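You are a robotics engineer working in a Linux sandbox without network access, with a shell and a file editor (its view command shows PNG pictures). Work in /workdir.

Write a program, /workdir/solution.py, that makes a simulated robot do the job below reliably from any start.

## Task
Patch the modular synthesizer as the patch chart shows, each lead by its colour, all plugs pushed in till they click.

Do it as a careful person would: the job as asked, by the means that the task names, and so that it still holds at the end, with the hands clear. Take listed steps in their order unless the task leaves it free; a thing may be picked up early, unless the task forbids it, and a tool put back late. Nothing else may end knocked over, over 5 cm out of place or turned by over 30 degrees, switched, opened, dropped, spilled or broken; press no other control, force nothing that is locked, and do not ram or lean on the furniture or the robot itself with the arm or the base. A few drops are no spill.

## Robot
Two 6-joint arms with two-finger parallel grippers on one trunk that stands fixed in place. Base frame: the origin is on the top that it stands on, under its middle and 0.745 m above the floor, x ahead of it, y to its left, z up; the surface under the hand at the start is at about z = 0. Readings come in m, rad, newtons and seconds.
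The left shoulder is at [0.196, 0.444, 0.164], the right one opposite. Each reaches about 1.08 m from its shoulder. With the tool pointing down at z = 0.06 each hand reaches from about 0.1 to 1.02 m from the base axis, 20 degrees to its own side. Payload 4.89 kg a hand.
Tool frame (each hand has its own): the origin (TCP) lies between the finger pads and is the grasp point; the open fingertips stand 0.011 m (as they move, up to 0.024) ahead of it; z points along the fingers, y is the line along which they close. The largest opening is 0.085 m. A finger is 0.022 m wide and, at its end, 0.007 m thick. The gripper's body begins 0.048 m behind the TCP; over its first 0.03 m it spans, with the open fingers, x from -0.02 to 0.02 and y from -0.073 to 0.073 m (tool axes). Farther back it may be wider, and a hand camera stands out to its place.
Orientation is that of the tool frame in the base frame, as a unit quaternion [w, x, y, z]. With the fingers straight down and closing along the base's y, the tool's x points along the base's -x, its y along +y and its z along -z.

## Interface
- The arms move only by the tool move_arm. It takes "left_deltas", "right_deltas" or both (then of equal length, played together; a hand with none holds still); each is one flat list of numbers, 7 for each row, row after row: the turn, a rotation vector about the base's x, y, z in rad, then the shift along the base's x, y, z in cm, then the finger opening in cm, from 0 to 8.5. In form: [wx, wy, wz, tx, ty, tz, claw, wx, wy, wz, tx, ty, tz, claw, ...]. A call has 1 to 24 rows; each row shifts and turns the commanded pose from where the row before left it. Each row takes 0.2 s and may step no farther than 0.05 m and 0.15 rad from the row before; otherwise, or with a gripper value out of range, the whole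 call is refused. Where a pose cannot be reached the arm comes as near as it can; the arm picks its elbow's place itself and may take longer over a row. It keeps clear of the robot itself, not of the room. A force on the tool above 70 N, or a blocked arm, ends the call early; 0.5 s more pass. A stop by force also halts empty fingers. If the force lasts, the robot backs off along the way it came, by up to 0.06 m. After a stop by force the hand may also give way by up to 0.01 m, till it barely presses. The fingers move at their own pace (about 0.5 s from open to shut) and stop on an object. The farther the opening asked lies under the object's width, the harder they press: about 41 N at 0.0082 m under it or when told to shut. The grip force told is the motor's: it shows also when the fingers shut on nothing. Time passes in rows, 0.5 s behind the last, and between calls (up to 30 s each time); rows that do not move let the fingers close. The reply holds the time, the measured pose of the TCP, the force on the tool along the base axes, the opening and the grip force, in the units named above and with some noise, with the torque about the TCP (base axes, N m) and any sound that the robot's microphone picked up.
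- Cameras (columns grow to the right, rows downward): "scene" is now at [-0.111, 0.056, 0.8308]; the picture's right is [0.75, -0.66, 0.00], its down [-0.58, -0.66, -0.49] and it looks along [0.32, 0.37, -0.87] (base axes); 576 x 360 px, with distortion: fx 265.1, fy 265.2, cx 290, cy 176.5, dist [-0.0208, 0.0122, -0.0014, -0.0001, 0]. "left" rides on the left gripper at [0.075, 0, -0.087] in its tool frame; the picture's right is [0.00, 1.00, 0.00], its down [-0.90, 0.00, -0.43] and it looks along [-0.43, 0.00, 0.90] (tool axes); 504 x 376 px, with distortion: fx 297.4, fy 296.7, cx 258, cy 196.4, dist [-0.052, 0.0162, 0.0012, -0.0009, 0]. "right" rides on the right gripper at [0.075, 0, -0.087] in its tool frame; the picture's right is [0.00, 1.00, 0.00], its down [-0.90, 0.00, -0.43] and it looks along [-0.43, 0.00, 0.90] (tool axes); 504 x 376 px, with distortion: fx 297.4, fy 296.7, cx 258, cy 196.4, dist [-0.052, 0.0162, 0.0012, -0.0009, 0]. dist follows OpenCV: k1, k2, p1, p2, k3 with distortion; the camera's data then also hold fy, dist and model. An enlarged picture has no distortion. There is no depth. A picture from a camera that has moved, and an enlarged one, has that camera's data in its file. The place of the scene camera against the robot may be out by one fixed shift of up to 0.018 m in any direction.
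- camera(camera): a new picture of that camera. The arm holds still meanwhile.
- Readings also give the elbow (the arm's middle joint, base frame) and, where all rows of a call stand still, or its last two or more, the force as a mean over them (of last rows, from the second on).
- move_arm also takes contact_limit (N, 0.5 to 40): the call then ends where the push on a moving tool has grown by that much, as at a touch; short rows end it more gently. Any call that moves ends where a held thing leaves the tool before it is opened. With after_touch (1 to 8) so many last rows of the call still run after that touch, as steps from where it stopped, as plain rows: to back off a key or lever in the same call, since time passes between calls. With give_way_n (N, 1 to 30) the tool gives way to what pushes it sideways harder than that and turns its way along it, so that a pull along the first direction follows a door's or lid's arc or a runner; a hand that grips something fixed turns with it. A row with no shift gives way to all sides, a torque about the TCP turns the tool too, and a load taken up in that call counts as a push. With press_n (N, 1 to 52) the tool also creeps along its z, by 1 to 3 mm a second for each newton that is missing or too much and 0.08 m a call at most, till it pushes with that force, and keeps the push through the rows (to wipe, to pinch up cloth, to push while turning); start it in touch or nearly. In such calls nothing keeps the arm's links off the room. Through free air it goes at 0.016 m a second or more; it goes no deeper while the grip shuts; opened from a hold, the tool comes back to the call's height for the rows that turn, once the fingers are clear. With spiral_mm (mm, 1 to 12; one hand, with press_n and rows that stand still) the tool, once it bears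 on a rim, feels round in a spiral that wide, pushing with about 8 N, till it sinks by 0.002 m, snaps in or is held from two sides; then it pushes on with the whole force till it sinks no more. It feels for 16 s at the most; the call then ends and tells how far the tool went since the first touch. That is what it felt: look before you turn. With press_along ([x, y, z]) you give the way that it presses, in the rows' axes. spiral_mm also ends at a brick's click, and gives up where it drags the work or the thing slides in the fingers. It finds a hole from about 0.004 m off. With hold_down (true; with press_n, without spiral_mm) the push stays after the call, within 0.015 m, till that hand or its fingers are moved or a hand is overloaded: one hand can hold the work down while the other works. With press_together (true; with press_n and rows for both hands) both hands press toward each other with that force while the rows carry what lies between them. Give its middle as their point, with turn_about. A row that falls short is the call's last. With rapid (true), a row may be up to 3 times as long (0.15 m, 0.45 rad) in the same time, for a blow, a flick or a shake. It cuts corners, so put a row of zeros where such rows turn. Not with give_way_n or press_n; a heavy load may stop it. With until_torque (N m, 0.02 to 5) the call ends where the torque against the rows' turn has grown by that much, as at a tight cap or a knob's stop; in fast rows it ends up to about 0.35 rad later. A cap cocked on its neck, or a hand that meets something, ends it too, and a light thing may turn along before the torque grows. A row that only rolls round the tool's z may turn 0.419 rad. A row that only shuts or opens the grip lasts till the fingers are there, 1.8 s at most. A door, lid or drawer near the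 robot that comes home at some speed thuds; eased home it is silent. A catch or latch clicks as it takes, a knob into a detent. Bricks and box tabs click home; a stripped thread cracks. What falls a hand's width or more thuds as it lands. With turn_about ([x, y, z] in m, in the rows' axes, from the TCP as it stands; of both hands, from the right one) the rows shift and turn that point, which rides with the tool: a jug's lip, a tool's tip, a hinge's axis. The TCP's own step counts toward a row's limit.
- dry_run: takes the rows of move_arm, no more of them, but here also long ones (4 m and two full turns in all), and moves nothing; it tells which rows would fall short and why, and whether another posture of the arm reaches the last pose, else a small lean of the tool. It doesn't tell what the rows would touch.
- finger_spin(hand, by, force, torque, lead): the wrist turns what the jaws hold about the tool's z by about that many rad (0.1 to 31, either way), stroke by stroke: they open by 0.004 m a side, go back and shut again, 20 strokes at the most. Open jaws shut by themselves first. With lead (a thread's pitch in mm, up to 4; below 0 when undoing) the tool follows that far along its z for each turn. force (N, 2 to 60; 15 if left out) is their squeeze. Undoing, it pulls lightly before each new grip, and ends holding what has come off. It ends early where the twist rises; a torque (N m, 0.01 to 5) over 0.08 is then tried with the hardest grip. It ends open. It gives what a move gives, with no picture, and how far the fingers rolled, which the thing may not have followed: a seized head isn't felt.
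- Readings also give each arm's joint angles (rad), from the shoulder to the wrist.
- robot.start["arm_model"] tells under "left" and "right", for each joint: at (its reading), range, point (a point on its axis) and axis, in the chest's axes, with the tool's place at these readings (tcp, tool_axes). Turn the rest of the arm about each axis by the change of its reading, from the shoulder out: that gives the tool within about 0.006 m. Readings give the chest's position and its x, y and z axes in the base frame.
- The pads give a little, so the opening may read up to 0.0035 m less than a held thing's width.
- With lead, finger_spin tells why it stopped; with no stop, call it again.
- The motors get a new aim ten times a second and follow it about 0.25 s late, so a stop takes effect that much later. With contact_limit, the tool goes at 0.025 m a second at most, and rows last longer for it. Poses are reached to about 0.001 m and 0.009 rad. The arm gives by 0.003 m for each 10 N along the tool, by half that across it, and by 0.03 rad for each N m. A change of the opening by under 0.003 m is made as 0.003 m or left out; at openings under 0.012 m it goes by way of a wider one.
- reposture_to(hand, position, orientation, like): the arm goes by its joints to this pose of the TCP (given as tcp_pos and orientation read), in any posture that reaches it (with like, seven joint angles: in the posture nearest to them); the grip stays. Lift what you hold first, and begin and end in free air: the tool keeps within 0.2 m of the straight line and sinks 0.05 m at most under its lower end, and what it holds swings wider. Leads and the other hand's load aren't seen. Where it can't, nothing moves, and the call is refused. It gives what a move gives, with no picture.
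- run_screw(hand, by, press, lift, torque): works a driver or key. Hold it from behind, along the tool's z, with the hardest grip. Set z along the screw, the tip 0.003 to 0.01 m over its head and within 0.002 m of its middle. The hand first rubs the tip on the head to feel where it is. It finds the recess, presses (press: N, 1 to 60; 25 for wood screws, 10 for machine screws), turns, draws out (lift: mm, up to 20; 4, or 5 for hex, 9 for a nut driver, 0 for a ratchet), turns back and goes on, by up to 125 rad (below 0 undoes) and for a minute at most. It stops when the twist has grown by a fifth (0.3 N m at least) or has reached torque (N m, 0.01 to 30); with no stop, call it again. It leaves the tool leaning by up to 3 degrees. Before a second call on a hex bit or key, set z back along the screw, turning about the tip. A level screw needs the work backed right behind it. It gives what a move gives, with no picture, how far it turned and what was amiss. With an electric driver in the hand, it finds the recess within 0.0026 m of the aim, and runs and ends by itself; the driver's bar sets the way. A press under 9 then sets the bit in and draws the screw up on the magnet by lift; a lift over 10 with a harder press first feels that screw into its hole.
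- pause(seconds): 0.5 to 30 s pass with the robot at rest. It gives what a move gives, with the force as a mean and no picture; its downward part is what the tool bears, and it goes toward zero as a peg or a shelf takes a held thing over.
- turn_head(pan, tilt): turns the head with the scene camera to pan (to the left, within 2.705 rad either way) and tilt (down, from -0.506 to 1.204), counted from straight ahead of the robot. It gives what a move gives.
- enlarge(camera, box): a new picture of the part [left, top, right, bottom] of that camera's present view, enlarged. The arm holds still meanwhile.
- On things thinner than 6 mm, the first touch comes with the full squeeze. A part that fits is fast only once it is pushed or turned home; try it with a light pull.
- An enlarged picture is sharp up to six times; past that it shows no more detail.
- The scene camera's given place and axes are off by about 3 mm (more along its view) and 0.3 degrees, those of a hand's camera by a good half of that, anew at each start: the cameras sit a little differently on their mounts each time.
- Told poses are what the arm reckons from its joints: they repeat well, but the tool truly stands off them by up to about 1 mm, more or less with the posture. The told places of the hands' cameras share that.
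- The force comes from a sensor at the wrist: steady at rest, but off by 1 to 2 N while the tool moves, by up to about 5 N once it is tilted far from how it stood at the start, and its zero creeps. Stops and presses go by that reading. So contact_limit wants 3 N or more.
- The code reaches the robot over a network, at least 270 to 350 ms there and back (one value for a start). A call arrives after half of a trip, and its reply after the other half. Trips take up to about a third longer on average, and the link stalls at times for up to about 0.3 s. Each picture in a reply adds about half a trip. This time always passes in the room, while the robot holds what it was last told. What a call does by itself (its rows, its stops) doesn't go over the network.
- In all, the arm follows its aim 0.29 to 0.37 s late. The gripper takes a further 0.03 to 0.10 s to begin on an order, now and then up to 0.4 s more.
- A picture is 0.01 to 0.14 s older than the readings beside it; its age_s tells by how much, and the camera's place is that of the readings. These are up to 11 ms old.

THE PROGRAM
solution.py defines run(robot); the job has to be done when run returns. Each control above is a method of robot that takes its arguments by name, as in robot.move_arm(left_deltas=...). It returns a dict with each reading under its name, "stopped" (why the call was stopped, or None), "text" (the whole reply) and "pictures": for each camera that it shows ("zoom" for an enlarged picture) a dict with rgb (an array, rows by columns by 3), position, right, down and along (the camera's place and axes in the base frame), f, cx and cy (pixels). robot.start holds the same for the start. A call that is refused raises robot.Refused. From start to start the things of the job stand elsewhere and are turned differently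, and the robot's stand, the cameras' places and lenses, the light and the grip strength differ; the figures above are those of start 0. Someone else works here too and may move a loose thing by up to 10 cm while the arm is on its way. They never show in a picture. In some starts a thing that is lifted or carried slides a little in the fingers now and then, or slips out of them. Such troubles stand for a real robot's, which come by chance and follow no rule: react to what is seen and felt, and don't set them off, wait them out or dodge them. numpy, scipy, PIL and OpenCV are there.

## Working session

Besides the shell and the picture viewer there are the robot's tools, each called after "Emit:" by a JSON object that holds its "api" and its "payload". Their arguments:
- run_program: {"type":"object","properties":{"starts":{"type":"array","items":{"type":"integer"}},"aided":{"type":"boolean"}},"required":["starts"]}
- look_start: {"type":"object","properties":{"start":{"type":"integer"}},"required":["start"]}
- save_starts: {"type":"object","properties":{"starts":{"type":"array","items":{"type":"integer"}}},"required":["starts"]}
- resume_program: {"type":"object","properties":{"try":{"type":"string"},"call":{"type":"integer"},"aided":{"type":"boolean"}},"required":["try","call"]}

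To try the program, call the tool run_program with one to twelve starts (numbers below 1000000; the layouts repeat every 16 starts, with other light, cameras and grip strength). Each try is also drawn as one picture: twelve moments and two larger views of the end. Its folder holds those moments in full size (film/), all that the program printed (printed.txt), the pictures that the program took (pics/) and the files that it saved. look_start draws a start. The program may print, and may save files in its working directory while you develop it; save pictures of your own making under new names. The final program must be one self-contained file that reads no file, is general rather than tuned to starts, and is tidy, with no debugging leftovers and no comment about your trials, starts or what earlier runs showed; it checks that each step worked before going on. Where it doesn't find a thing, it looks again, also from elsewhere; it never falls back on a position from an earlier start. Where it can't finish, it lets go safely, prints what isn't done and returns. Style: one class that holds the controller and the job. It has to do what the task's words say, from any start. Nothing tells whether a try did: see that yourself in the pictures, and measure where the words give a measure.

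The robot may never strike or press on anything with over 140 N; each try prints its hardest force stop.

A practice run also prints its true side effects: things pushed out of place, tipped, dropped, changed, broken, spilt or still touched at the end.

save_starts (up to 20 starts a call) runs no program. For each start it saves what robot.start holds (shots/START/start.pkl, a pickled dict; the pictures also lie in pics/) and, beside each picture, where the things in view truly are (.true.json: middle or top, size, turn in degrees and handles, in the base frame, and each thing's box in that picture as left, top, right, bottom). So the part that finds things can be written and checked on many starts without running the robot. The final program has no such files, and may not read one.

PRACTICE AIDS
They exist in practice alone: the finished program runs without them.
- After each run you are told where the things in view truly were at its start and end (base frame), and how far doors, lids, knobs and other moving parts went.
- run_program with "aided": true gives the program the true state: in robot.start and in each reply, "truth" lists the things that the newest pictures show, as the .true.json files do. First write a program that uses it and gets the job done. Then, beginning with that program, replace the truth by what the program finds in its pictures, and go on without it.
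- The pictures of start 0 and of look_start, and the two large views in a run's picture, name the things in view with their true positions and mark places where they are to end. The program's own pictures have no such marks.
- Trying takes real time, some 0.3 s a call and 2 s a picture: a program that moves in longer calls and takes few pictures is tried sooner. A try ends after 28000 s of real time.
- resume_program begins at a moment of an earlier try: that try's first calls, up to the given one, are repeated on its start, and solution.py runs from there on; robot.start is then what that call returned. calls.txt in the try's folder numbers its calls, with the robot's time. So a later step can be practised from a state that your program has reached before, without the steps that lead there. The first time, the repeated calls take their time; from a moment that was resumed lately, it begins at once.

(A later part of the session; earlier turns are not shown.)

View /workdir/tmp/m_scene.png

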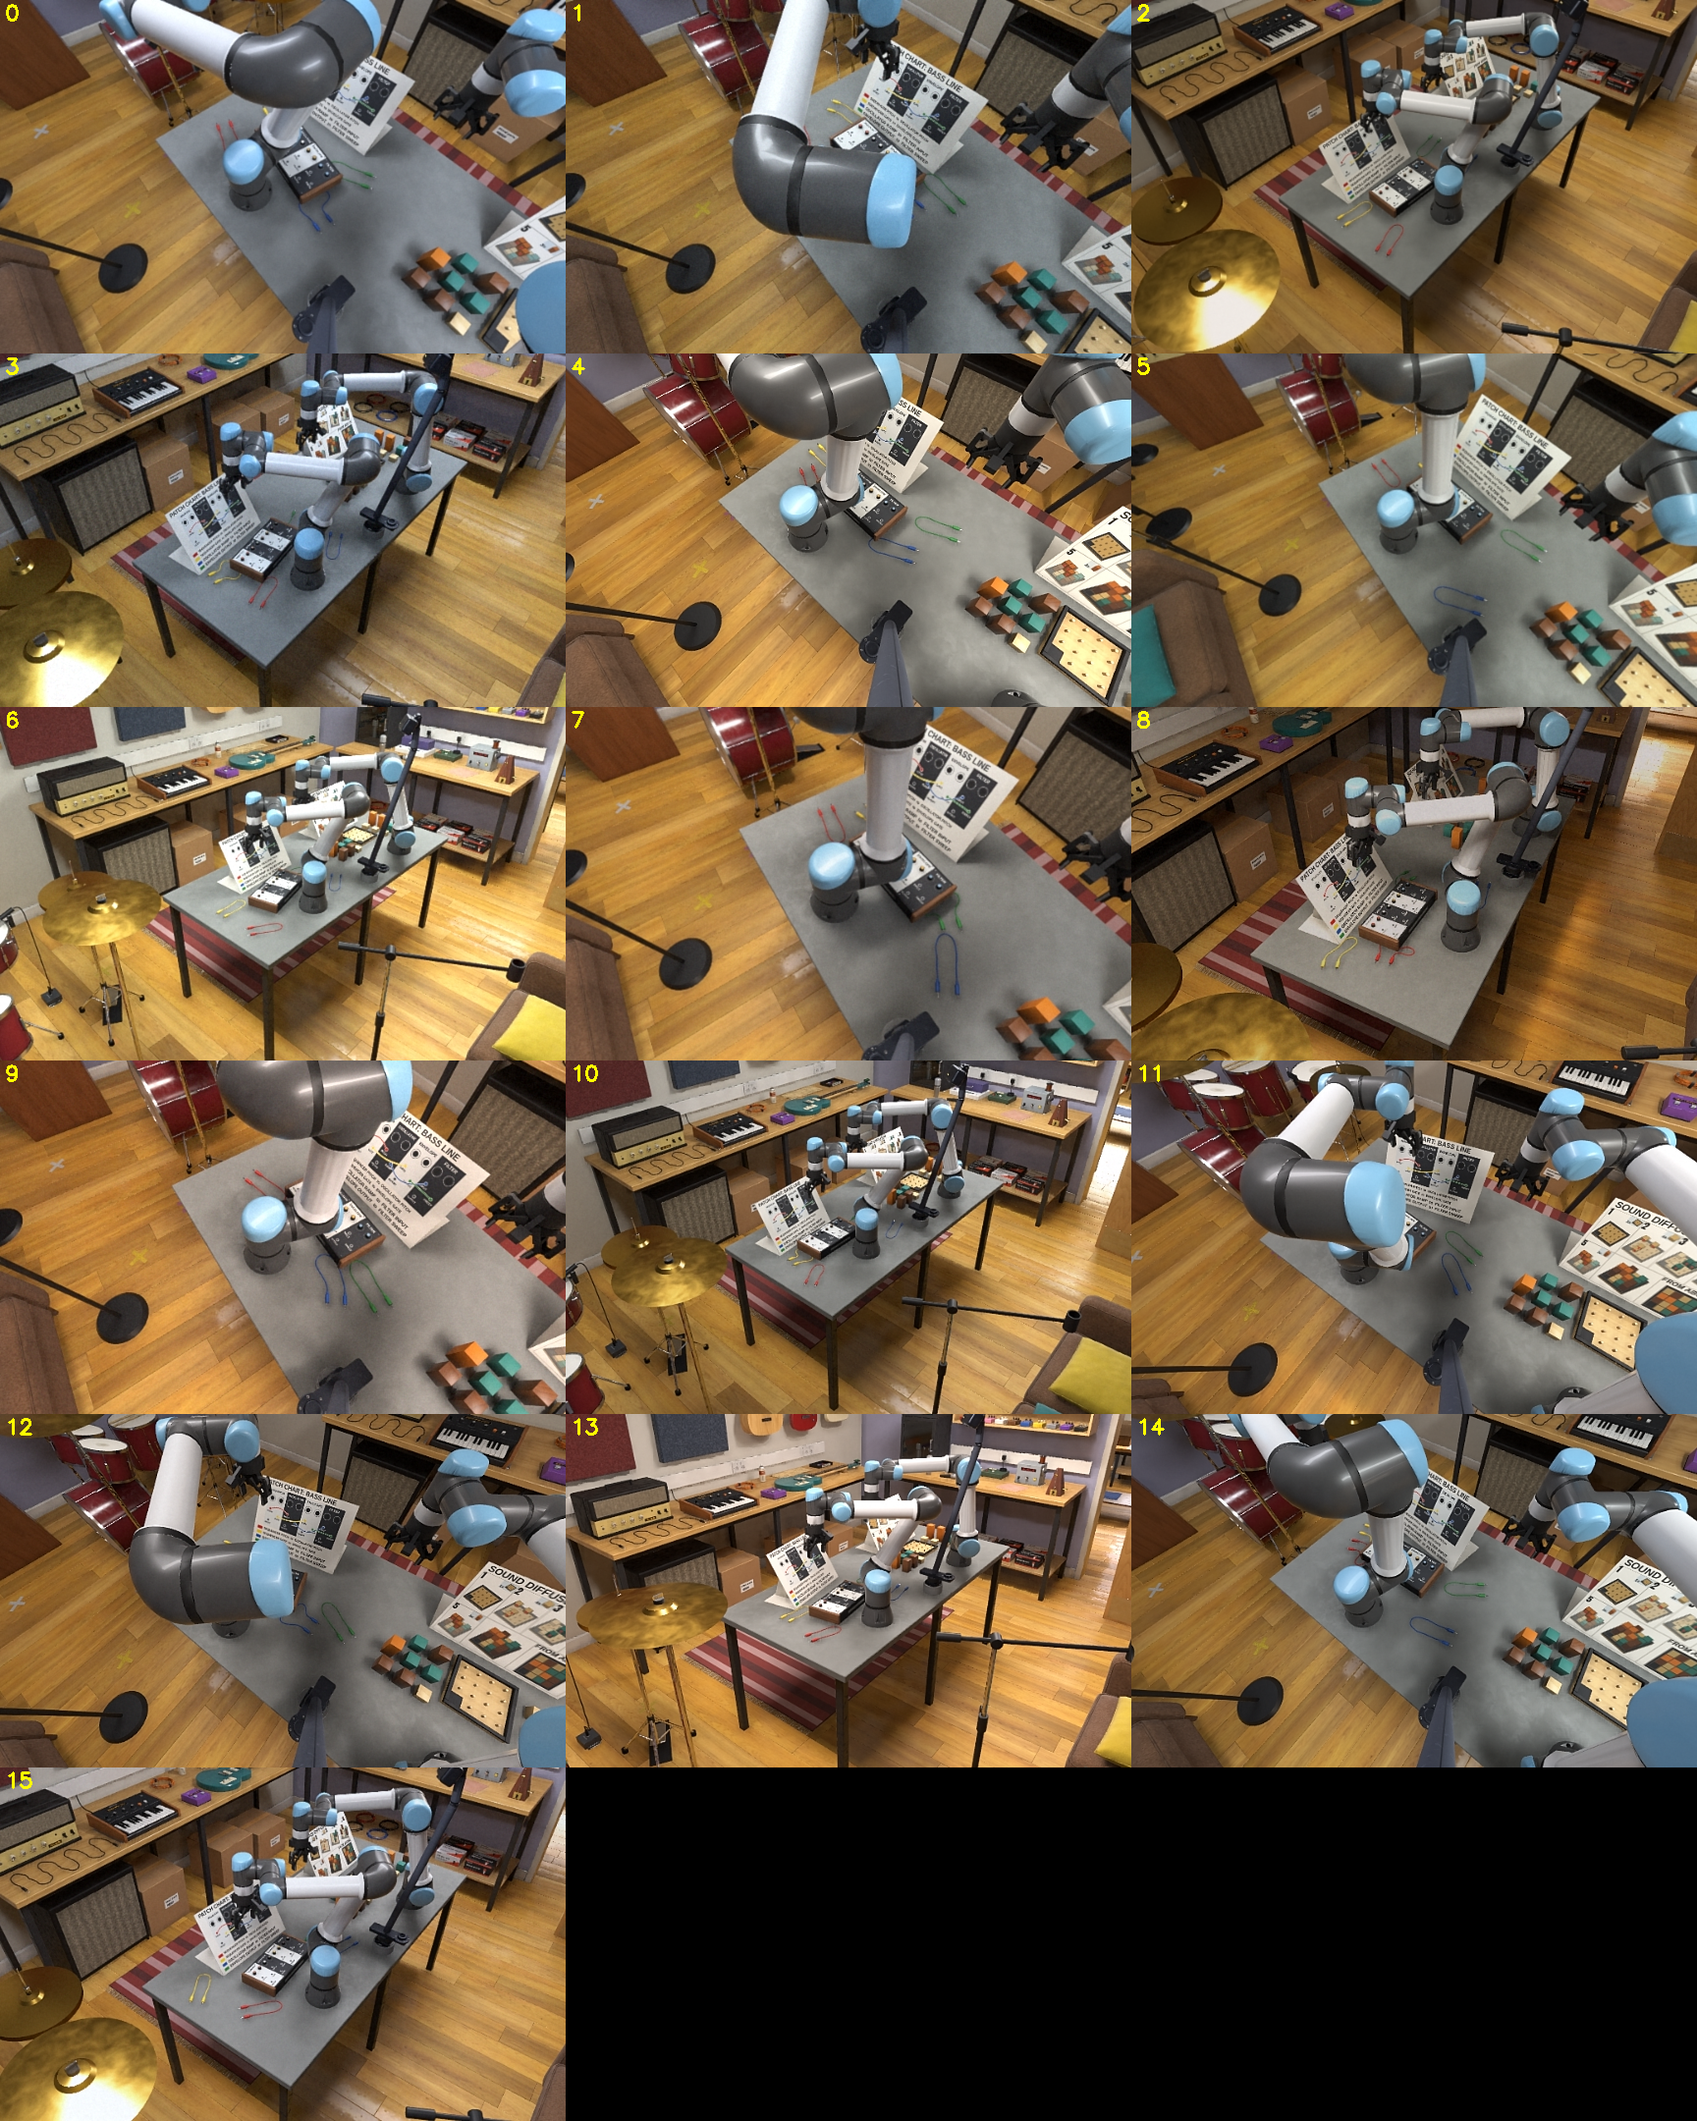

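View /workdir/tmp/m_left.png

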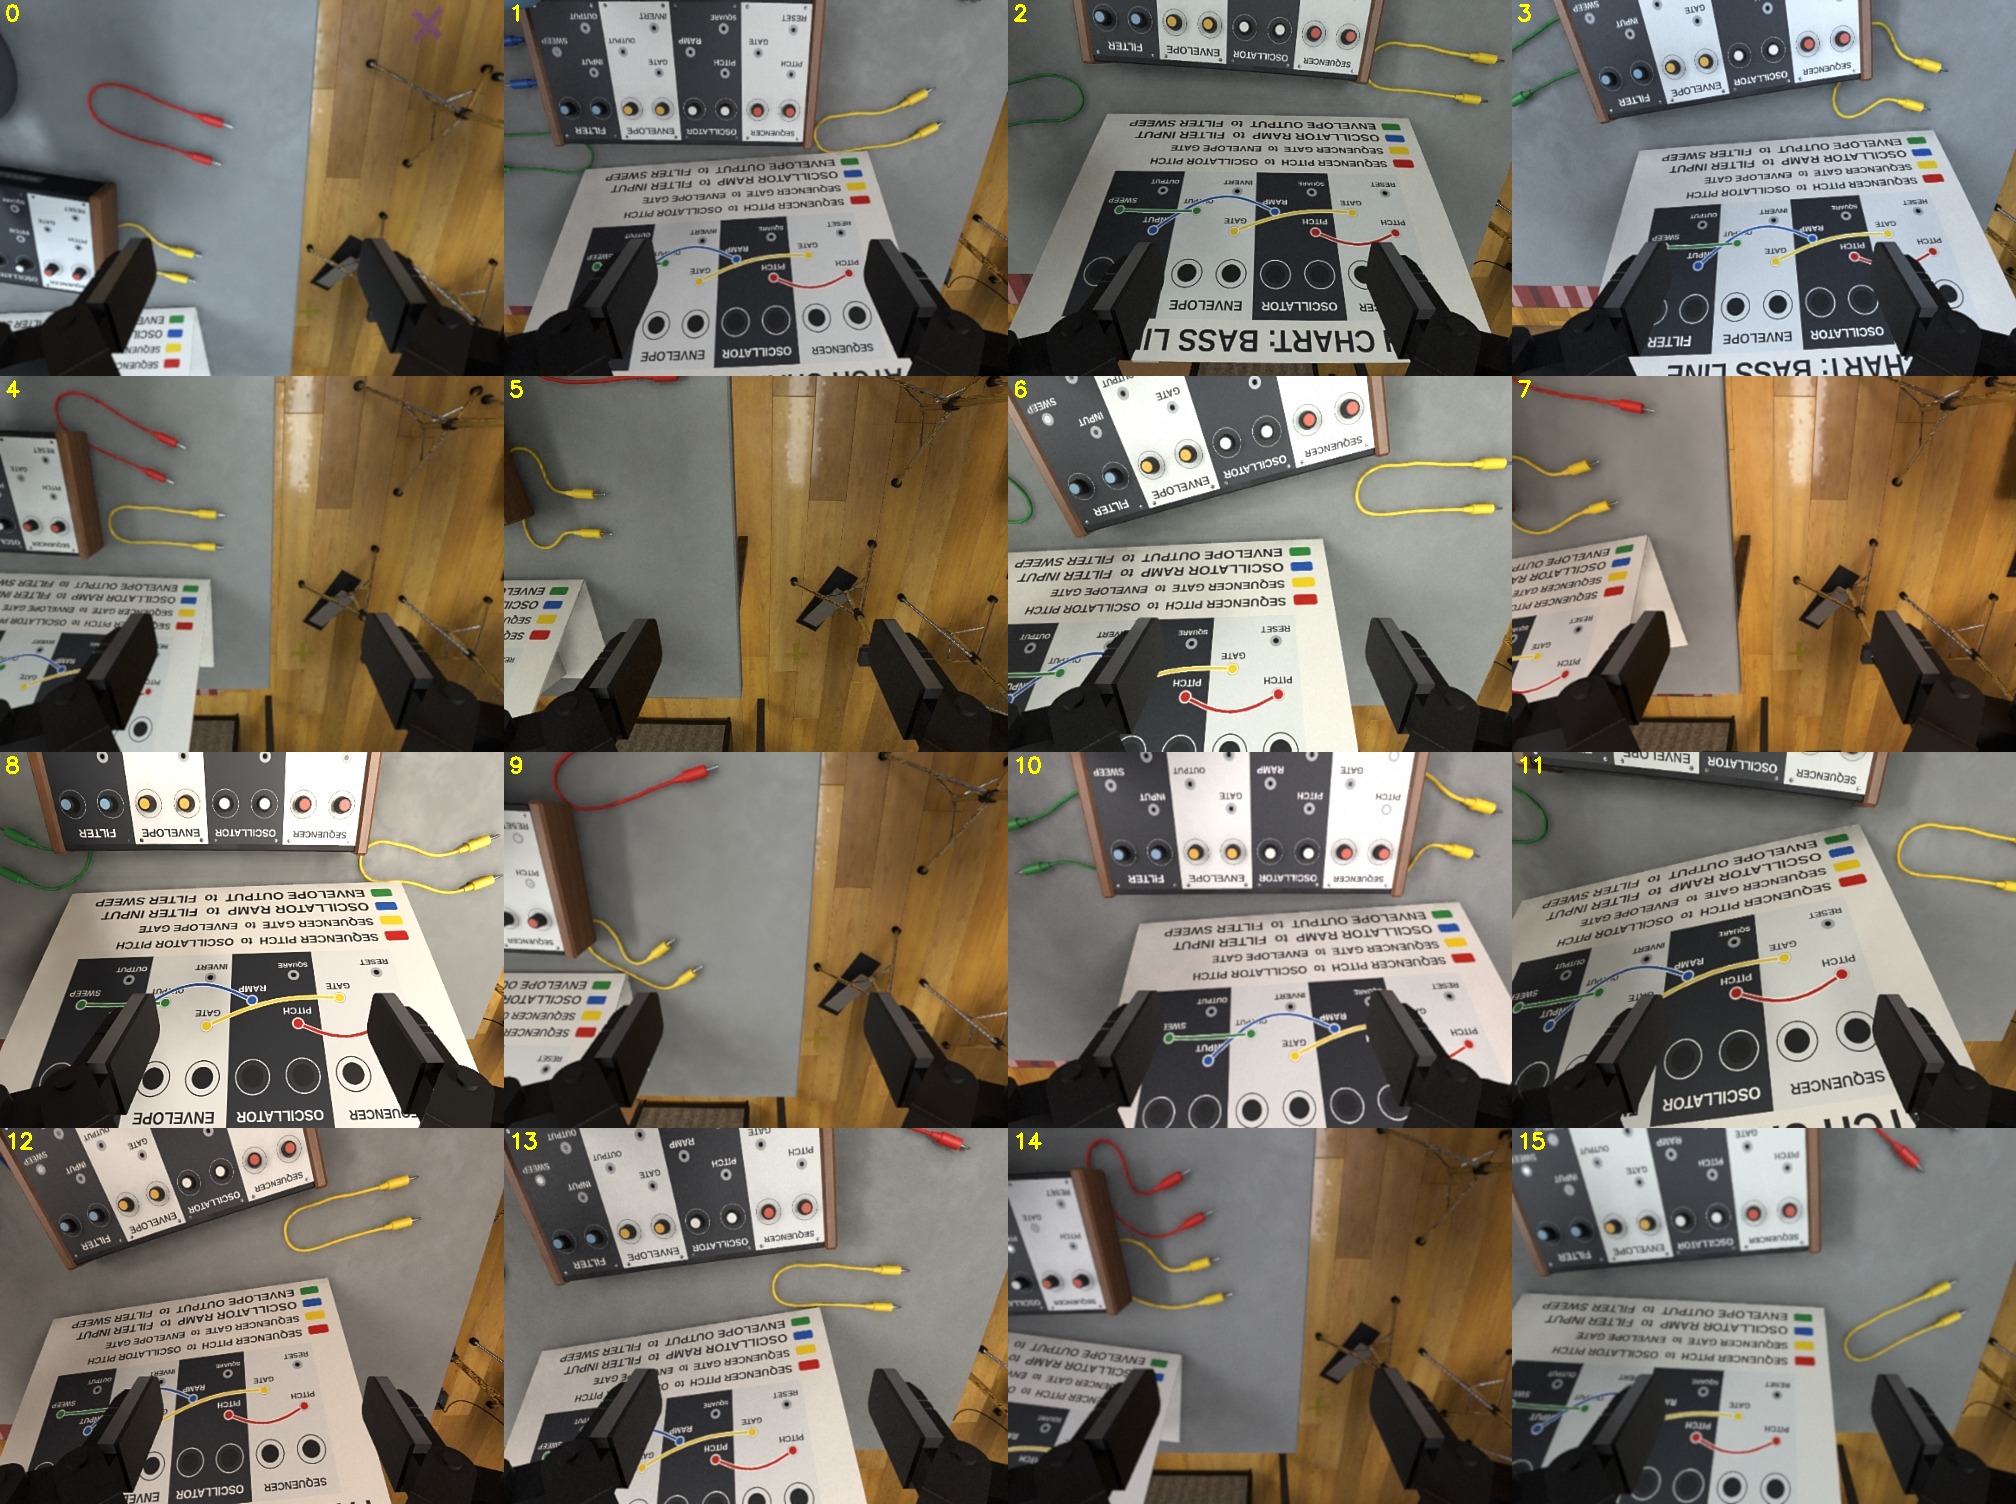

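```bash
cd /workdir; cat > tmp/lst.py <<'E'
import pickle, numpy as np, cv2, json
for s in range(16):
    d=pickle.load(open(f'shots/{s}/start.pkl','rb'))
    print('==',s,d['left_tcp_pos'],d['right_tcp_pos'],d.get('head pan, tilt'), d['arm_model']['left']['point'][0][:2], d['arm_model']['right']['point'][0][:2], d['pictures']['scene']['position'],d['left_joint angles'])
    t=json.load(open(f'shots/{s}/pics/000_scene.true.json'))
    print('   ',' | '.join(f"{th['name'].split()[0][:3]} {th['centre'][:2]} {th.get('yaw'):.0f}" for th in t['things'] if 'diffuser' not in th['name'] and 'lead' not in th['name']))
E
python3 tmp/lst.py
```

```text
== 0 [0.1326, 0.7823, 0.2876] [0.5525, 0.0966, 0.2643] [0.852, 1.063] [0.06, 0.42] [0.06, -0.42] [-0.111   0.056   0.8308] [-1.744, -0.351, 0.0, 2.007, 1.656, 1.571, -1.744]
    red [0.132, 0.729] 162 | red [0.181, 0.712] -19 | yel [0.33, 0.675] 164 | yel [0.38, 0.66] -17 | blu [0.142, 0.174] 173 | blu [0.193, 0.167] 172 | gre [0.376, 0.166] 24 | gre [0.423, 0.188] 22 | pat [0.554, 0.473] -86
== 1 [0.3418, 0.506, 0.3359] [0.3805, 0.076, 0.3657] [0.897, 1.054] [0.06, 0.42] [0.06, -0.42] [-0.1131  0.0587  0.8315] [-0.768, -0.562, 0.0, 1.995, 1.435, 1.571, -0.77]
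    yel [0.315, 0.719] -150 | yel [0.36, 0.745] -154 | blu [0.246, 0.179] 5 | blu [0.298, 0.182] -176 | gre [0.367, 0.103] -4 | gre [0.419, 0.102] 180 | pat [0.503, 0.457] -86 | mod [0.288, 0.407] -91
== 2 [0.4244, 0.4689, 0.3347] [0.4736, 0.0224, 0.2679] None [0.06, 0.42] [0.06, -0.42] [-0.729   1.5476  1.5915] [-0.506, -0.36, 0.0, 1.894, 1.534, 1.571, -0.506]
    red [0.104, 0.753] -163 | red [0.154, 0.768] 16 | yel [0.347, 0.759] 173 | yel [0.399, 0.752] 174 | gre [0.386, 0.061] 7 | gre [0.437, 0.069] -171 | pat [0.519, 0.458] -91 | mod [0.281, 0.431] -94
== 3 [0.3983, 0.4822, 0.3284] [0.388, 0.0252, 0.3338] None [0.06, 0.42] [0.06, -0.42] [-0.7297  1.4988  1.504 ] [-0.583, -0.424, 0.0, 1.946, 1.522, 1.571, -0.583]
    red [0.102, 0.656] -163 | red [0.152, 0.671] 16 | yel [0.331, 0.69] 166 | yel [0.381, 0.678] -14 | gre [0.323, 0.116] 21 | gre [0.371, 0.137] -155 | pat [0.526, 0.509] -86 | mod [0.287, 0.424] -81
== 4 [0.3036, 0.7765, 0.3578] [0.3846, 0.0559, 0.3646] [0.747, 1.105] [0.06, 0.42] [0.06, -0.42] [-0.108   0.0481  0.8278] [-1.286, -0.192, 0.0, 1.716, 1.524, 1.571, -1.286]
    red [0.238, 0.655] 155 | red [0.285, 0.633] -25 | yel [0.341, 0.702] 176 | yel [0.393, 0.698] 176 | blu [0.228, 0.077] -156 | blu [0.275, 0.098] -156 | gre [0.407, 0.005] 20 | gre [0.456, 0.023] -158
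== 5 [0.3509, 0.8883, 0.2943] [0.3862, 0.0452, 0.3086] [0.944, 1.079] [0.06, 0.42] [0.06, -0.42] [-0.1172  0.0592  0.8296] [-1.26, 0.108, 0.0, 1.592, 1.7, 1.571, -1.26]
    red [0.218, 0.784] 1 | yel [0.345, 0.665] 177 | yel [0.396, 0.662] 180 | blu [0.112, 0.027] -143 | blu [0.155, 0.057] -144 | gre [0.423, 0.043] 17 | gre [0.472, 0.058] -162
== 6 [0.3633, 0.5332, 0.265] [0.4719, 0.0521, 0.2874] None [0.06, 0.42] [0.06, -0.42] [-1.1995  1.9977  1.401 ] [-0.784, -0.482, 0.0, 2.14, 1.662, 1.573, -0.784]
    red [0.112, 0.804] 153 | yel [0.315, 0.793] -177 | yel [0.367, 0.796] -176 | mod [0.265, 0.47] -75 | pat [0.512, 0.398] -88
== 7 [0.3493, 0.9033, 0.2992] [0.4715, 0.0529, 0.2872] [1.005, 1.052] [0.06, 0.42] [0.06, -0.42] [-0.1197  0.0636  0.8316] [-1.272, 0.136, 0.0, 1.546, 1.682, 1.571, -1.272]
    red [0.196, 0.758] 169 | red [0.247, 0.748] -12 | yel [0.313, 0.67] -165 | yel [0.363, 0.684] -164 | blu [0.159, 0.048] 141 | blu [0.199, 0.015] 141 | gre [0.285, 0.175] -24 | gre [0.332, 0.154] 156
== 8 [0.4313, 0.4834, 0.2916] [0.3866, 0.0355, 0.3482] None [0.06, 0.42] [0.06, -0.42] [-0.3585  1.6068  1.2848] [-0.532, -0.333, 0.0, 1.986, 1.655, 1.571, -0.534]
    red [0.232, 0.645] -168 | red [0.283, 0.656] 11 | yel [0.392, 0.749] -157 | yel [0.44, 0.769] 23 | gre [0.383, 0.191] 151 | gre [0.429, 0.166] 151 | pat [0.544, 0.455] -88 | mod [0.315, 0.431] -91
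== 9 [0.3146, 0.7873, 0.2742] [0.4735, 0.0348, 0.2659] [0.981, 1.068] [0.06, 0.42] [0.06, -0.42] [-0.1188  0.0614  0.8304] [-1.269, -0.141, 0.0, 1.888, 1.747, 1.571, -1.269]
    red [0.153, 0.704] -164 | red [0.204, 0.718] 15 | yel [0.409, 0.652] 41 | yel [0.451, 0.684] 38 | blu [0.124, 0.193] 142 | blu [0.165, 0.161] 142 | gre [0.218, 0.096] -11 | gre [0.27, 0.088] 172
== 10 [0.3349, 0.4995, 0.2839] [0.4728, 0.0427, 0.2968] None [0.06, 0.42] [0.06, -0.42] [-1.2131  2.0029  1.4806] [-0.768, -0.597, 0.0, 2.142, 1.546, 1.573, -0.768]
    yel [0.257, 0.75] 167 | yel [0.307, 0.738] -13 | gre [0.276, 0.201] 12 | gre [0.326, 0.212] -168 | pat [0.481, 0.549] -86 | mod [0.266, 0.486] -90
== 11 [0.4436, 0.4714, 0.2725] [0.4706, 0.0619, 0.2759] [0.588, 1.042] [0.06, 0.42] [0.06, -0.42] [-0.0967  0.0423  0.8324] [-0.487, -0.298, 0.0, 2.012, 1.714, 1.571, -0.487]
    yel [0.401, 0.777] 173 | yel [0.453, 0.77] 174 | blu [0.178, 0.062] 144 | blu [0.219, 0.031] 143 | gre [0.317, 0.073] -15 | gre [0.367, 0.061] 167 | pat [0.521, 0.384] -78 | mod [0.265, 0.416] -96
== 12 [0.3797, 0.5279, 0.3273] [0.4752, 0.0147, 0.2938] [0.635, 1.03] [0.06, 0.42] [0.06, -0.42] [-0.0979  0.0457  0.8333] [-0.735, -0.443, 0.0, 1.96, 1.517, 1.571, -0.735]
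    yel [0.294, 0.704] -164 | yel [0.344, 0.718] -163 | blu [0.2, 0.154] -180 | blu [0.251, 0.153] 179 | gre [0.251, 0.037] -27 | gre [0.297, 0.014] 154 | pat [0.547, 0.432] -81 | mod [0.267, 0.421] -73
== 13 [0.3422, 0.5167, 0.2994] [0.3877, 0.0273, 0.3266] None [0.06, 0.42] [0.06, -0.42] [-1.0222  1.9988  1.1495] [-0.801, -0.56, 0.0, 2.086, 1.527, 1.566, -0.801]
    red [0.172, 0.741] 164 | red [0.222, 0.727] -17 | yel [0.37, 0.685] 179 | yel [0.422, 0.684] 180 | gre [0.271, 0.048] -35 | gre [0.314, 0.02] 147 | mod [0.27, 0.423] -83 | pat [0.554, 0.404] -80
== 14 [0.3168, 0.7904, 0.3134] [0.4709, 0.0568, 0.2606] [0.656, 1.068] [0.06, 0.42] [0.06, -0.42] [-0.1015  0.0452  0.8304] [-1.265, -0.143, 0.0, 1.789, 1.646, 1.573, -1.264]
    red [0.239, 0.68] 27 | red [0.286, 0.703] 26 | yel [0.342, 0.706] -163 | yel [0.392, 0.721] -163 | blu [0.146, 0.086] -167 | blu [0.196, 0.097] -168 | gre [0.4, 0.079] 33 | gre [0.443, 0.109] -145
== 15 [0.3853, 0.5162, 0.3029] [0.474, 0.0225, 0.2917] None [0.06, 0.42] [0.06, -0.42] [-0.6088  1.6031  1.4778] [-0.695, -0.438, 0.0, 2.019, 1.581, 1.571, -0.693]
    red [0.237, 0.707] 145 | red [0.279, 0.676] -36 | yel [0.436, 0.75] -149 | yel [0.481, 0.777] -148 | pat [0.551, 0.376] -93 | mod [0.308, 0.402] -85
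```

```bash
cd /workdir; cat > tmp/zero.py <<'E'
import pickle, numpy as np
from scipy.spatial.transform import Rotation as Rot
np.set_printoptions(precision=4,suppress=True,linewidth=150)
for s in (0,5):
  d=pickle.load(open(f'shots/{s}/start.pkl','rb'))
  for h in ('left','right'):
    m=d['arm_model'][h]
    P=np.array(m['point']);A=np.array(m['axis']);at=np.array(m['at']);tcp=np.array(m['tcp']);R=np.array(m['tool_axes']).T
    for i in range(7):
        if i==2: continue
        a=A[i]/np.linalg.norm(A[i]); r=Rot.from_rotvec(-a*at[i]).as_matrix(); p=P[i].copy()
        P[i+1:]=(P[i+1:]-p)@r.T+p; A[i+1:]=A[i+1:]@r.T; tcp=r@(tcp-p)+p; R=r@R
    print(s,h); print(np.hstack([P,A])); print(tcp,R.T.tolist() and R.round(3).T.tolist())
E
python3 tmp/zero.py
cat > lib.py <<'E'
import numpy as np, pickle, cv2
from scipy.spatial.transform import Rotation as Rot
np.set_printoptions(precision=4,suppress=True,linewidth=170)
def quat2R(q): return Rot.from_quat([q[1],q[2],q[3],q[0]]).as_matrix()
def R2quat(R):
    q=Rot.from_matrix(R).as_quat(); return [q[3],q[0],q[1],q[2]]
def rv(v): return Rot.from_rotvec(v).as_matrix()
def tool(z,x):
    z=np.array(z,float);z/=np.linalg.norm(z);x=np.array(x,float);x-=z*(x@z);x/=np.linalg.norm(x)
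    return np.column_stack([x,np.cross(z,x),z])
class Ctl:
    def __init__(s,robot):
        s.r=robot; s.last=dict(robot.start); s.claw={h:min(8.5,100*s.last[h+'_finger_gap']) for h in('left','right')}; s.n=0
    def upd(s,o):
        s.last.update(o); return o
    def pose(s,h): return np.array(s.last[h+'_tcp_pos']),quat2R(s.last[h+'_orientation'])
    def move(s,h,p=None,R=None,claw=None,step=0.04,astep=0.12,hold=0,**kw):
        p0,R0=s.pose(h)
        p=p0 if p is None else np.array(p,float); R=R0 if R is None else R
        if claw is not None: s.claw[h]=claw
        w=Rot.from_matrix(R@R0.T).as_rotvec(); d=p-p0
        n=int(max(1,np.ceil(np.linalg.norm(d)/step),np.ceil(np.linalg.norm(w)/astep)))
        rows=[list(w/n)+list(d/n*100)+[s.claw[h]]]*n+[[0]*6+[s.claw[h]]]*hold
        for i in range(0,len(rows),24):
            o=s.upd(s.r.move_arm(**{h+'_deltas':[float(x) for r in rows[i:i+24] for x in r]},**kw))
            if o['stopped']: print('STOPPED',o['stopped']); break
        return o
    def save(s,o,name,key):
        p=dict(o['pictures'][key]); p['read']={k:v for k,v in s.last.items() if k not in('pictures','arm_model')}
        pickle.dump(p,open(name+'.pkl','wb')); return p
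    def cam(s,c,name): return s.save(s.upd(s.r.camera(camera=c)),name,c)
    def zoom(s,c,box,name): return s.save(s.upd(s.r.enlarge(camera=c,box=[float(b) for b in box])),name,'zoom')
def proj(pic,P):
    d=np.asarray(P)-pic['position']; z=d@pic['along']
    return np.stack([pic['cx']+pic['f']*(d@pic['right'])/z,pic['cy']+pic.get('fy',pic['f'])*(d@pic['down'])/z],-1)
E
cat > solution.py <<'E'
import sys,os
sys.path.insert(0,'/workdir')
print(os.getcwd(), os.listdir('.'))
from lib import *
def run(robot):
    c=Ctl(robot)
    print(robot.start.get('truth'))
    o=c.move('left',[0.29,0.43,0.25]); print(o['text'],list(o['pictures']))
    p=c.cam('left','a')
    z=c.zoom('left',[0,0,504,376],'b'); print({k:(v.shape if k=='rgb' else v) for k,v in z.items() if k!='read'}); print(c.last['text'])
    z=c.zoom('left',[200,50,300,150],'c'); print({k:(v.shape if k=='rgb' else v) for k,v in z.items() if k!='read'})
    o=c.move('left',[0.37,0.72,0.12]); print(o['text'])
    p=c.cam('left','d')
    u=proj(p,[0.36,0.745,0.006])
    z=c.zoom('left',[u[0]-50,u[1]-37,u[0]+50,u[1]+37],'e')
    o=c.move('left',[0.37,0.72,0.35])
    o=c.move('left',[0.38,0.25,0.35],claw=1.2)
    o=c.move('right',[0.38,-0.08,0.42],tool([0,1,0.3],[0,0,1])); print(o['text'])
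    p=c.cam('right','f')
    p=c.cam('left','g')
    o=c.move('left',R=tool([0,0,-1],[0,1,0])); print(o['text'])
    p=c.cam('right','h')
    c.cam('scene','i')
E
```

```text
0 left
[[ 0.06    0.42    0.      0.      0.     -1.    ]
 [ 0.0601  0.282   0.     -0.0001  1.      0.    ]
 [ 0.0601  0.282   0.      0.      0.      0.    ]
 [ 0.06    0.413   0.425  -0.0001  1.     -0.    ]
 [ 0.06    0.413   0.8171  0.0001 -1.      0.    ]
 [ 0.06    0.286   0.8171  1.      0.0001 -0.0001]
 [ 0.16    0.1861  0.8172 -0.0001  1.     -0.0001]]
[0.16   0.044  0.8172] [[-1.0, -0.0, 0.0], [-0.0, -0.0, -1.0], [0.0, -1.0, 0.0]]
0 right
[[ 0.06   -0.42    0.      0.      0.      1.    ]
 [ 0.06   -0.2819  0.     -0.      1.      0.    ]
 [ 0.06   -0.2819  0.      0.      0.      0.    ]
 [ 0.06   -0.413   0.425  -0.      1.     -0.    ]
 [ 0.0599 -0.413   0.8169  0.     -1.      0.    ]
 [ 0.06   -0.286   0.8169 -1.     -0.      0.0001]
 [ 0.16   -0.1859  0.8169 -0.      1.     -0.    ]]
[ 0.1599 -0.0439  0.8169] [[-1.0, -0.0, 0.0], [0.0, 0.0, 1.0], [-0.0, 1.0, -0.0]]
5 left
[[ 0.06    0.42    0.      0.      0.     -1.    ]
 [ 0.06    0.282   0.      0.0001  1.      0.    ]
 [ 0.06    0.282   0.      0.      0.      0.    ]
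 [ 0.06    0.413   0.4251  0.0001  1.     -0.    ]
 [ 0.06    0.413   0.8171 -0.0001 -1.      0.    ]
 [ 0.06    0.286   0.8171  1.     -0.0001  0.    ]
 [ 0.1599  0.1859  0.8171  0.0001  1.     -0.0001]]
[0.16   0.0439 0.8171] [[-1.0, 0.0, -0.0], [0.0, -0.0, -1.0], [-0.0, -1.0, 0.0]]
5 right
[[ 0.06   -0.42    0.      0.      0.      1.    ]
 [ 0.06   -0.282   0.     -0.0001  1.      0.    ]
 [ 0.06   -0.282   0.      0.      0.      0.    ]
 [ 0.06   -0.413   0.4251 -0.0001  1.      0.    ]
 [ 0.06   -0.413   0.8171  0.0001 -1.      0.    ]
 [ 0.06   -0.286   0.8171 -1.     -0.0001  0.0002]
 [ 0.16   -0.186   0.817  -0.0001  1.     -0.    ]]
[ 0.16   -0.0439  0.817 ] [[-1.0, -0.0, 0.0], [0.0, 0.0, 1.0], [-0.0, 1.0, -0.0]]
```

Emit:
{"api": "run_program", "payload": {"starts": [1], "aided": true}}

```text
start 1: the program ran to its end; ended at 24 s after 15 calls; force stops 0; side effects: none; picture: runs/003_start1/film.png
truly, at the start (base frame, m): red synthesizer lead middle [0.137, 0.67, 0.003]; yellow synthesizer lead middle [0.366, 0.644, 0.003]; yellow jack plug middle [0.315, 0.719, 0.006], turned -150.0 degrees; yellow jack plug middle [0.36, 0.745, 0.006], turned -154.0 degrees; blue synthesizer lead middle [0.244, 0.241, 0.002]; blue jack plug middle [0.246, 0.179, 0.006], turned 5.0 degrees; blue jack plug middle [0.298, 0.182, 0.006], turned -176.0 degrees; green synthesizer lead middle [0.395, 0.196, 0.003]; green jack plug middle [0.367, 0.103, 0.006], turned -4.0 degrees; green jack plug middle [0.419, 0.102, 0.006], turned 180.0 degrees; patch chart middle [0.503, 0.457, 0.133], turned -86.0 degrees; modular synthesizer middle [0.288, 0.407, 0.034], turned -91.0 degrees; longest diffuser block middle [0.315, -0.125, 0.048], turned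 -90.0 degrees; long diffuser block middle [0.24, -0.125, 0.037], turned -90.0 degrees; medium diffuser block middle [0.39, -0.2, 0.026], turned -90.0 degrees; medium diffuser block middle [0.315, -0.2, 0.026], turned -90.0 degrees
truly, at the end (base frame, m): red synthesizer lead middle [0.137, 0.67, 0.003]; red jack plug middle [0.144, 0.766, 0.006], turned 162.0 degrees; red jack plug middle [0.193, 0.749, 0.006], turned -19.0 degrees; yellow synthesizer lead middle [0.366, 0.644, 0.003]; yellow jack plug middle [0.315, 0.719, 0.006], turned -150.0 degrees; yellow jack plug middle [0.36, 0.745, 0.006], turned -154.0 degrees; blue synthesizer lead middle [0.244, 0.241, 0.002]; blue jack plug middle [0.246, 0.179, 0.006], turned 5.0 degrees; blue jack plug middle [0.298, 0.182, 0.006], turned -176.0 degrees; green synthesizer lead middle [0.395, 0.196, 0.003]; green jack plug middle [0.367, 0.103, 0.006], turned -4.0 degrees; green jack plug middle [0.419, 0.102, 0.006], turned 180.0 degrees; patch chart middle [0.503, 0.457, 0.133], turned -86.0 degrees; modular synthesizer middle [0.288, 0.407, 0.034], turned -91.0 degrees; longest diffuser block middle [0.315, -0.125, 0.048], turned -90.0 degrees; long diffuser block middle [0.24, -0.125, 0.037], turned -90.0 degrees
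tcp_pos: [0.3696, 0.7201, 0.1204]
left_orientation: [-0.001, 0.001, 1.0, -0.001]
left_contact_force: [-0.1, 0.3, -0.9]
left_ft_torque: [-0.06, -0.02, -0.02]
left_finger_gap: 0.0853
left_gripper_force: 0.0
left_joint angles: [-1.086, -0.023, 0.0, 2.21, 2.183, 1.571, -1.087]
left_elbow: [0.0621, 0.408, 0.589]
right_tcp_pos: [0.3805, 0.076, 0.3657]
right_orientation: [0.0, 0.0, 1.0, 0.0]
right_contact_force: [0.1, 0.0, -0.1]
right_ft_torque: [0.0, 0.02, 0.0]
right_finger_gap: 0.0853
right_gripper_force: 0.1
right_joint angles: [0.768, 0.199, 0.0, 1.302, 1.501, 1.571, 0.768]
right_elbow: [0.1161, -0.3571, 0.581]
left joints allow a turn about the tool's z of: [1.92, -4.014]
chest position: [-0.0001, 0.0, 0.1639]
chest axes: [[1.0, 0.0, 0.0], [0.0, 1.0, 0.0], [0.0, 0.0, 1.0]]
head pan, tilt: [0.897, 1.054]
time: 17.5
left_tcp_pos: [0.3798, 0.2502, 0.3502]
left_orientation: [0.001, 0.001, 1.0, 0.0]
left_contact_force: [-0.2, 0.4, 0.0]
left_ft_torque: [-0.06, -0.03, 0.0]
left_finger_gap: 0.012
left_gripper_force: 0.1
left_joint angles: [0.11, -0.372, 0.0, 1.861, 1.491, 1.573, 0.108]
left_elbow: [-0.0938, 0.4301, 0.5601]
right_tcp_pos: [0.3813, -0.08, 0.4212]
right_orientation: [0.566, -0.425, -0.424, -0.565]
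right_contact_force: [-2.6, 2.8, -1.6]
right_ft_torque: [0.24, 0.2, -0.34]
right_finger_gap: 0.0853
right_gripper_force: 0.1
right_joint angles: [-0.084, 0.168, 0.0, 1.944, -0.754, 0.295, -1.283]
right_elbow: [0.132, -0.4188, 0.5831]
right joints allow a turn about the tool's z of: [4.363, -1.745]
chest position: [-0.0001, 0.0, 0.1639]
chest axes: [[1.0, 0.0, 0.0], [0.0, 1.0, 0.0], [0.0, 0.0, 1.0]]
head pan, tilt: [0.897, 1.054]
time: 22.3
left_tcp_pos: [0.3799, 0.2501, 0.3499]
left_orientation: [0.001, 0.707, 0.707, 0.001]
left_contact_force: [0.0, 1.1, 0.4]
left_ft_torque: [-0.15, 0.0, -0.03]
left_finger_gap: 0.012
left_gripper_force: 0.1
left_joint angles: [0.108, -0.372, 0.0, 1.861, 1.491, 1.571, -1.463]
left_elbow: [-0.0938, 0.4301, 0.5601]
right_tcp_pos: [0.381, -0.0797, 0.421]
right_orientation: [0.567, -0.423, -0.424, -0.565]
right_contact_force: [-2.7, 2.6, -1.9]
right_ft_torque: [0.28, 0.2, -0.36]
right_finger_gap: 0.0853
right_gripper_force: 0.2
right_joint angles: [-0.082, 0.171, 0.0, 1.943, -0.749, 0.298, -1.279]
right_elbow: [0.1331, -0.4189, 0.5829]
left joints allow a turn about the tool's z of: [1.571, -4.363]
chest position: [-0.0001, 0.0, 0.1639]
chest axes: [[1.0, 0.0, 0.0], [0.0, 1.0, 0.0], [0.0, 0.0, 1.0]]
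head pan, tilt: [0.897, 1.054]
```

```bash
cd /workdir; ls runs/003_start1 runs/003_start1/*/; head -c 2500 runs/003_start1/printed.txt | head -3 | cut -c1-300; grep -n "rgb" runs/003_start1/printed.txt; cat runs/003_start1/calls.txt | cut -c1-150; grep -n -m1 -A22 "^time" runs/003_start1/printed.txt | tail -8 | cut -c1-300
```

```text
runs/003_start1:
a.pkl
b.pkl
c.pkl
calls.txt
d.pkl
e.pkl
f.pkl
film
film.png
g.pkl
h.pkl
i.pkl
pics
printed.txt
solution.py

runs/003_start1/film/:
00_0s.png
01_0s.png
02_6s.png
03_6s.png
04_13s.png
05_13s.png
06_18s.png
07_18s.png
08_23s.png
09_23s.png
10_24s.png
11_24s.png

runs/003_start1/pics/:
000_left.json
000_left.png
000_right.json
000_right.png
000_scene.json
000_scene.png
002_left.json
002_left.png
003_zoom.json
003_zoom.png
004_zoom.json
004_zoom.png
007_left.json
007_left.png
008_zoom.json
008_zoom.png
013_right.json
013_right.png
015_left.json
015_left.png
017_right.json
017_right.png
018_scene.json
018_scene.png
/workdir/runs/003_start1 ['.link', 'solution.py', 'printed.txt', 'pics']
[{'name': 'red synthesizer lead', 'centre': [0.137, 0.67, 0.003], 'corners': [[0.136, 0.745, 0.006], [0.102, 0.626, 0.002], [0.135, 0.614, 0.002], [0.186, 0.728, 0.006]], 'top_z': 0.006}, {'name': 'yellow synthesizer lead', 'centre': [0.366, 0.644, 0.003], 'corners': [[0.372, 0.725, 0.006], [0.326, 
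24:{'position': array([0.2147, 0.4301, 0.3373]), 'right': array([0.0021, 1.    , 0.003 ]), 'down': array([ 0.9025, -0.0032,  0.4307]), 'along': array([ 0.4307,  0.0018, -0.9025]), 'f': 284.9, 'cx': 257.2, 'cy': 197.4, 'age_s': 0.044, 'rgb': (376, 504, 3)}
26:{'position': array([0.2147, 0.4301, 0.3373]), 'right': array([0.0021, 1.    , 0.003 ]), 'down': array([ 0.9025, -0.0033,  0.4307]), 'along': array([ 0.4307,  0.0018, -0.9025]), 'f': 1092.5, 'cx': 281.4, 'cy': 547.4, 'age_s': 0.014, 'rgb': (376, 504, 3)}
1 1.6 s move_arm
2 2.0 s camera
3 2.5 s enlarge
4 3.0 s enlarge
5 5.9 s move_arm
6 6.3 s camera
7 6.8 s enlarge
8 9.1 s move_arm
9 12.7 s move_arm
10 17.5 s move_arm
11 17.9 s camera
12 18.4 s camera
13 22.3 s move_arm
14 22.6 s camera
15 23.2 s camera
18-right_joint angles: [0.768, 0.199, 0.0, 1.302, 1.501, 1.571, 0.768]
19-right_elbow: [0.116, -0.3559, 0.581]
20-left joints allow a turn about the tool's z of: [2.269, -3.665]
21-chest position: [-0.0001, 0.0, 0.1639]
22-chest axes: [[1.0, 0.0, 0.0], [0.0, 1.0, 0.0], [0.0, 0.0, 1.0]]
23-head pan, tilt: [0.897, 1.054] []
24-{'position': array([0.2147, 0.4301, 0.3373]), 'right': array([0.0021, 1.    , 0.003 ]), 'down': array([ 0.9025, -0.0032,  0.4307]), 'along': array([ 0.4307,  0.0018, -0.9025]), 'f': 284.9, 'cx': 257.2, 'cy': 197.4, 'age_s': 0.044, 'rgb': (376, 504, 3)}
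25-0.96 times; it has an f, cx and cy of its own
```

View /workdir/runs/003_start1/film.png

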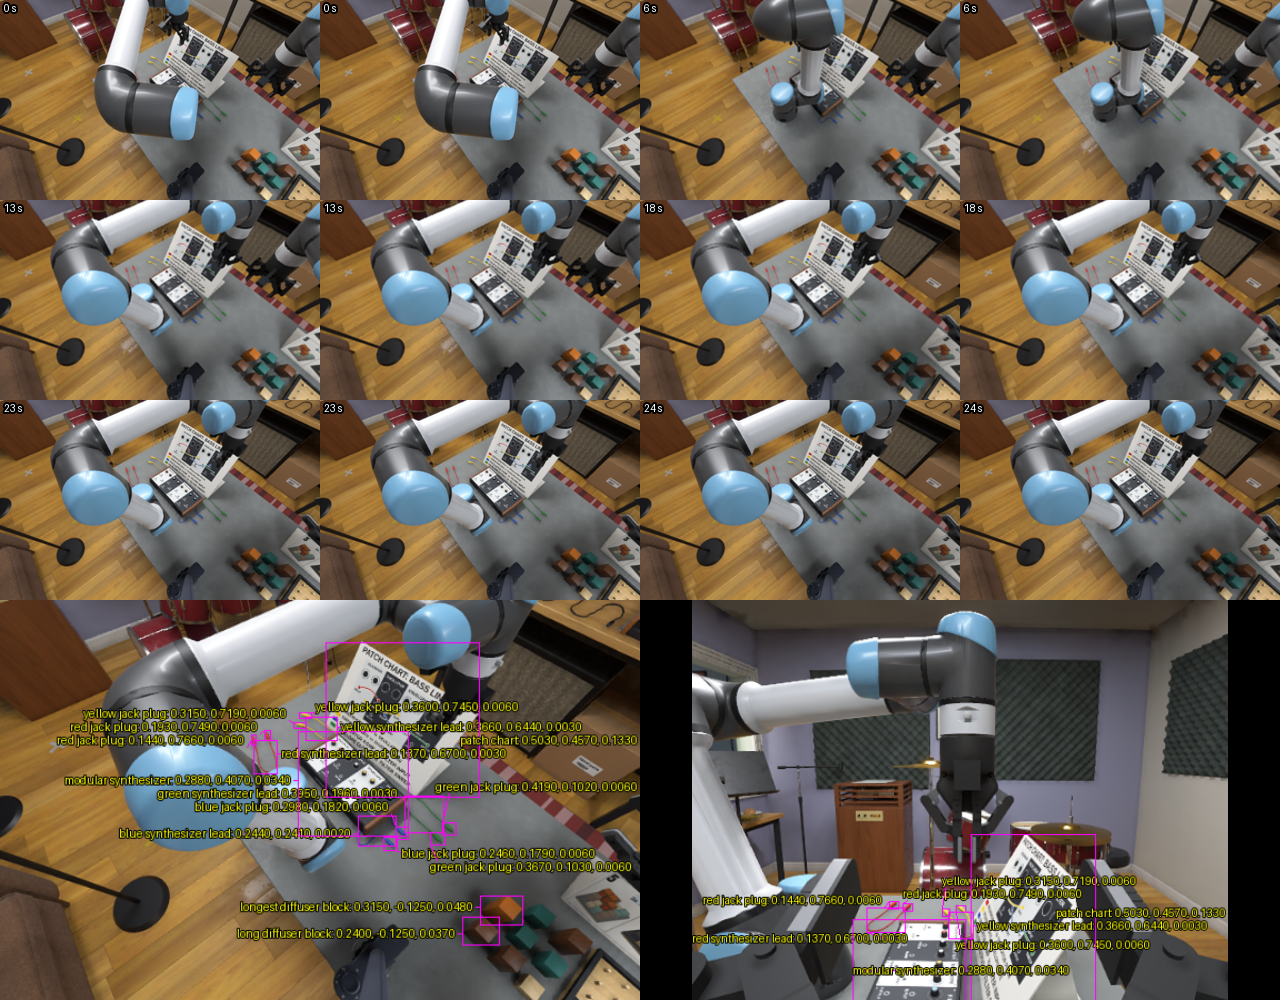

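```bash
cd /workdir; cat > mont.py <<'E'
import sys, numpy as np, cv2, glob, os
# usage: mont.py out ncol scale files...
out,nc,sc=sys.argv[1],int(sys.argv[2]),float(sys.argv[3])
ims=[]
for f in sys.argv[4:]:
    im=cv2.imread(f); h,w=im.shape[:2]; k=min(504/w,376/h)*sc
    im=cv2.resize(im,None,fx=k,fy=k,interpolation=cv2.INTER_AREA if k<1 else cv2.INTER_CUBIC)
    c=np.zeros((int(376*sc)+1,int(504*sc)+1,3),np.uint8); c[:im.shape[0],:im.shape[1]]=im
    cv2.putText(c,os.path.basename(f)[:-4],(3,14),0,0.45,(0,0,0),3);cv2.putText(c,os.path.basename(f)[:-4],(3,14),0,0.45,(0,255,255),1); ims.append(c)
while len(ims)%nc: ims.append(ims[0]*0)
cv2.imwrite(out,np.vstack([np.hstack(ims[i:i+nc]) for i in range(0,len(ims),nc)]))
E
P=runs/003_start1/pics; python3 mont.py tmp/a.png 3 1 $P/002_left.png $P/004_zoom.png $P/008_zoom.png $P/013_right.png $P/015_left.png $P/017_right.png
```

```text
(no output)
```

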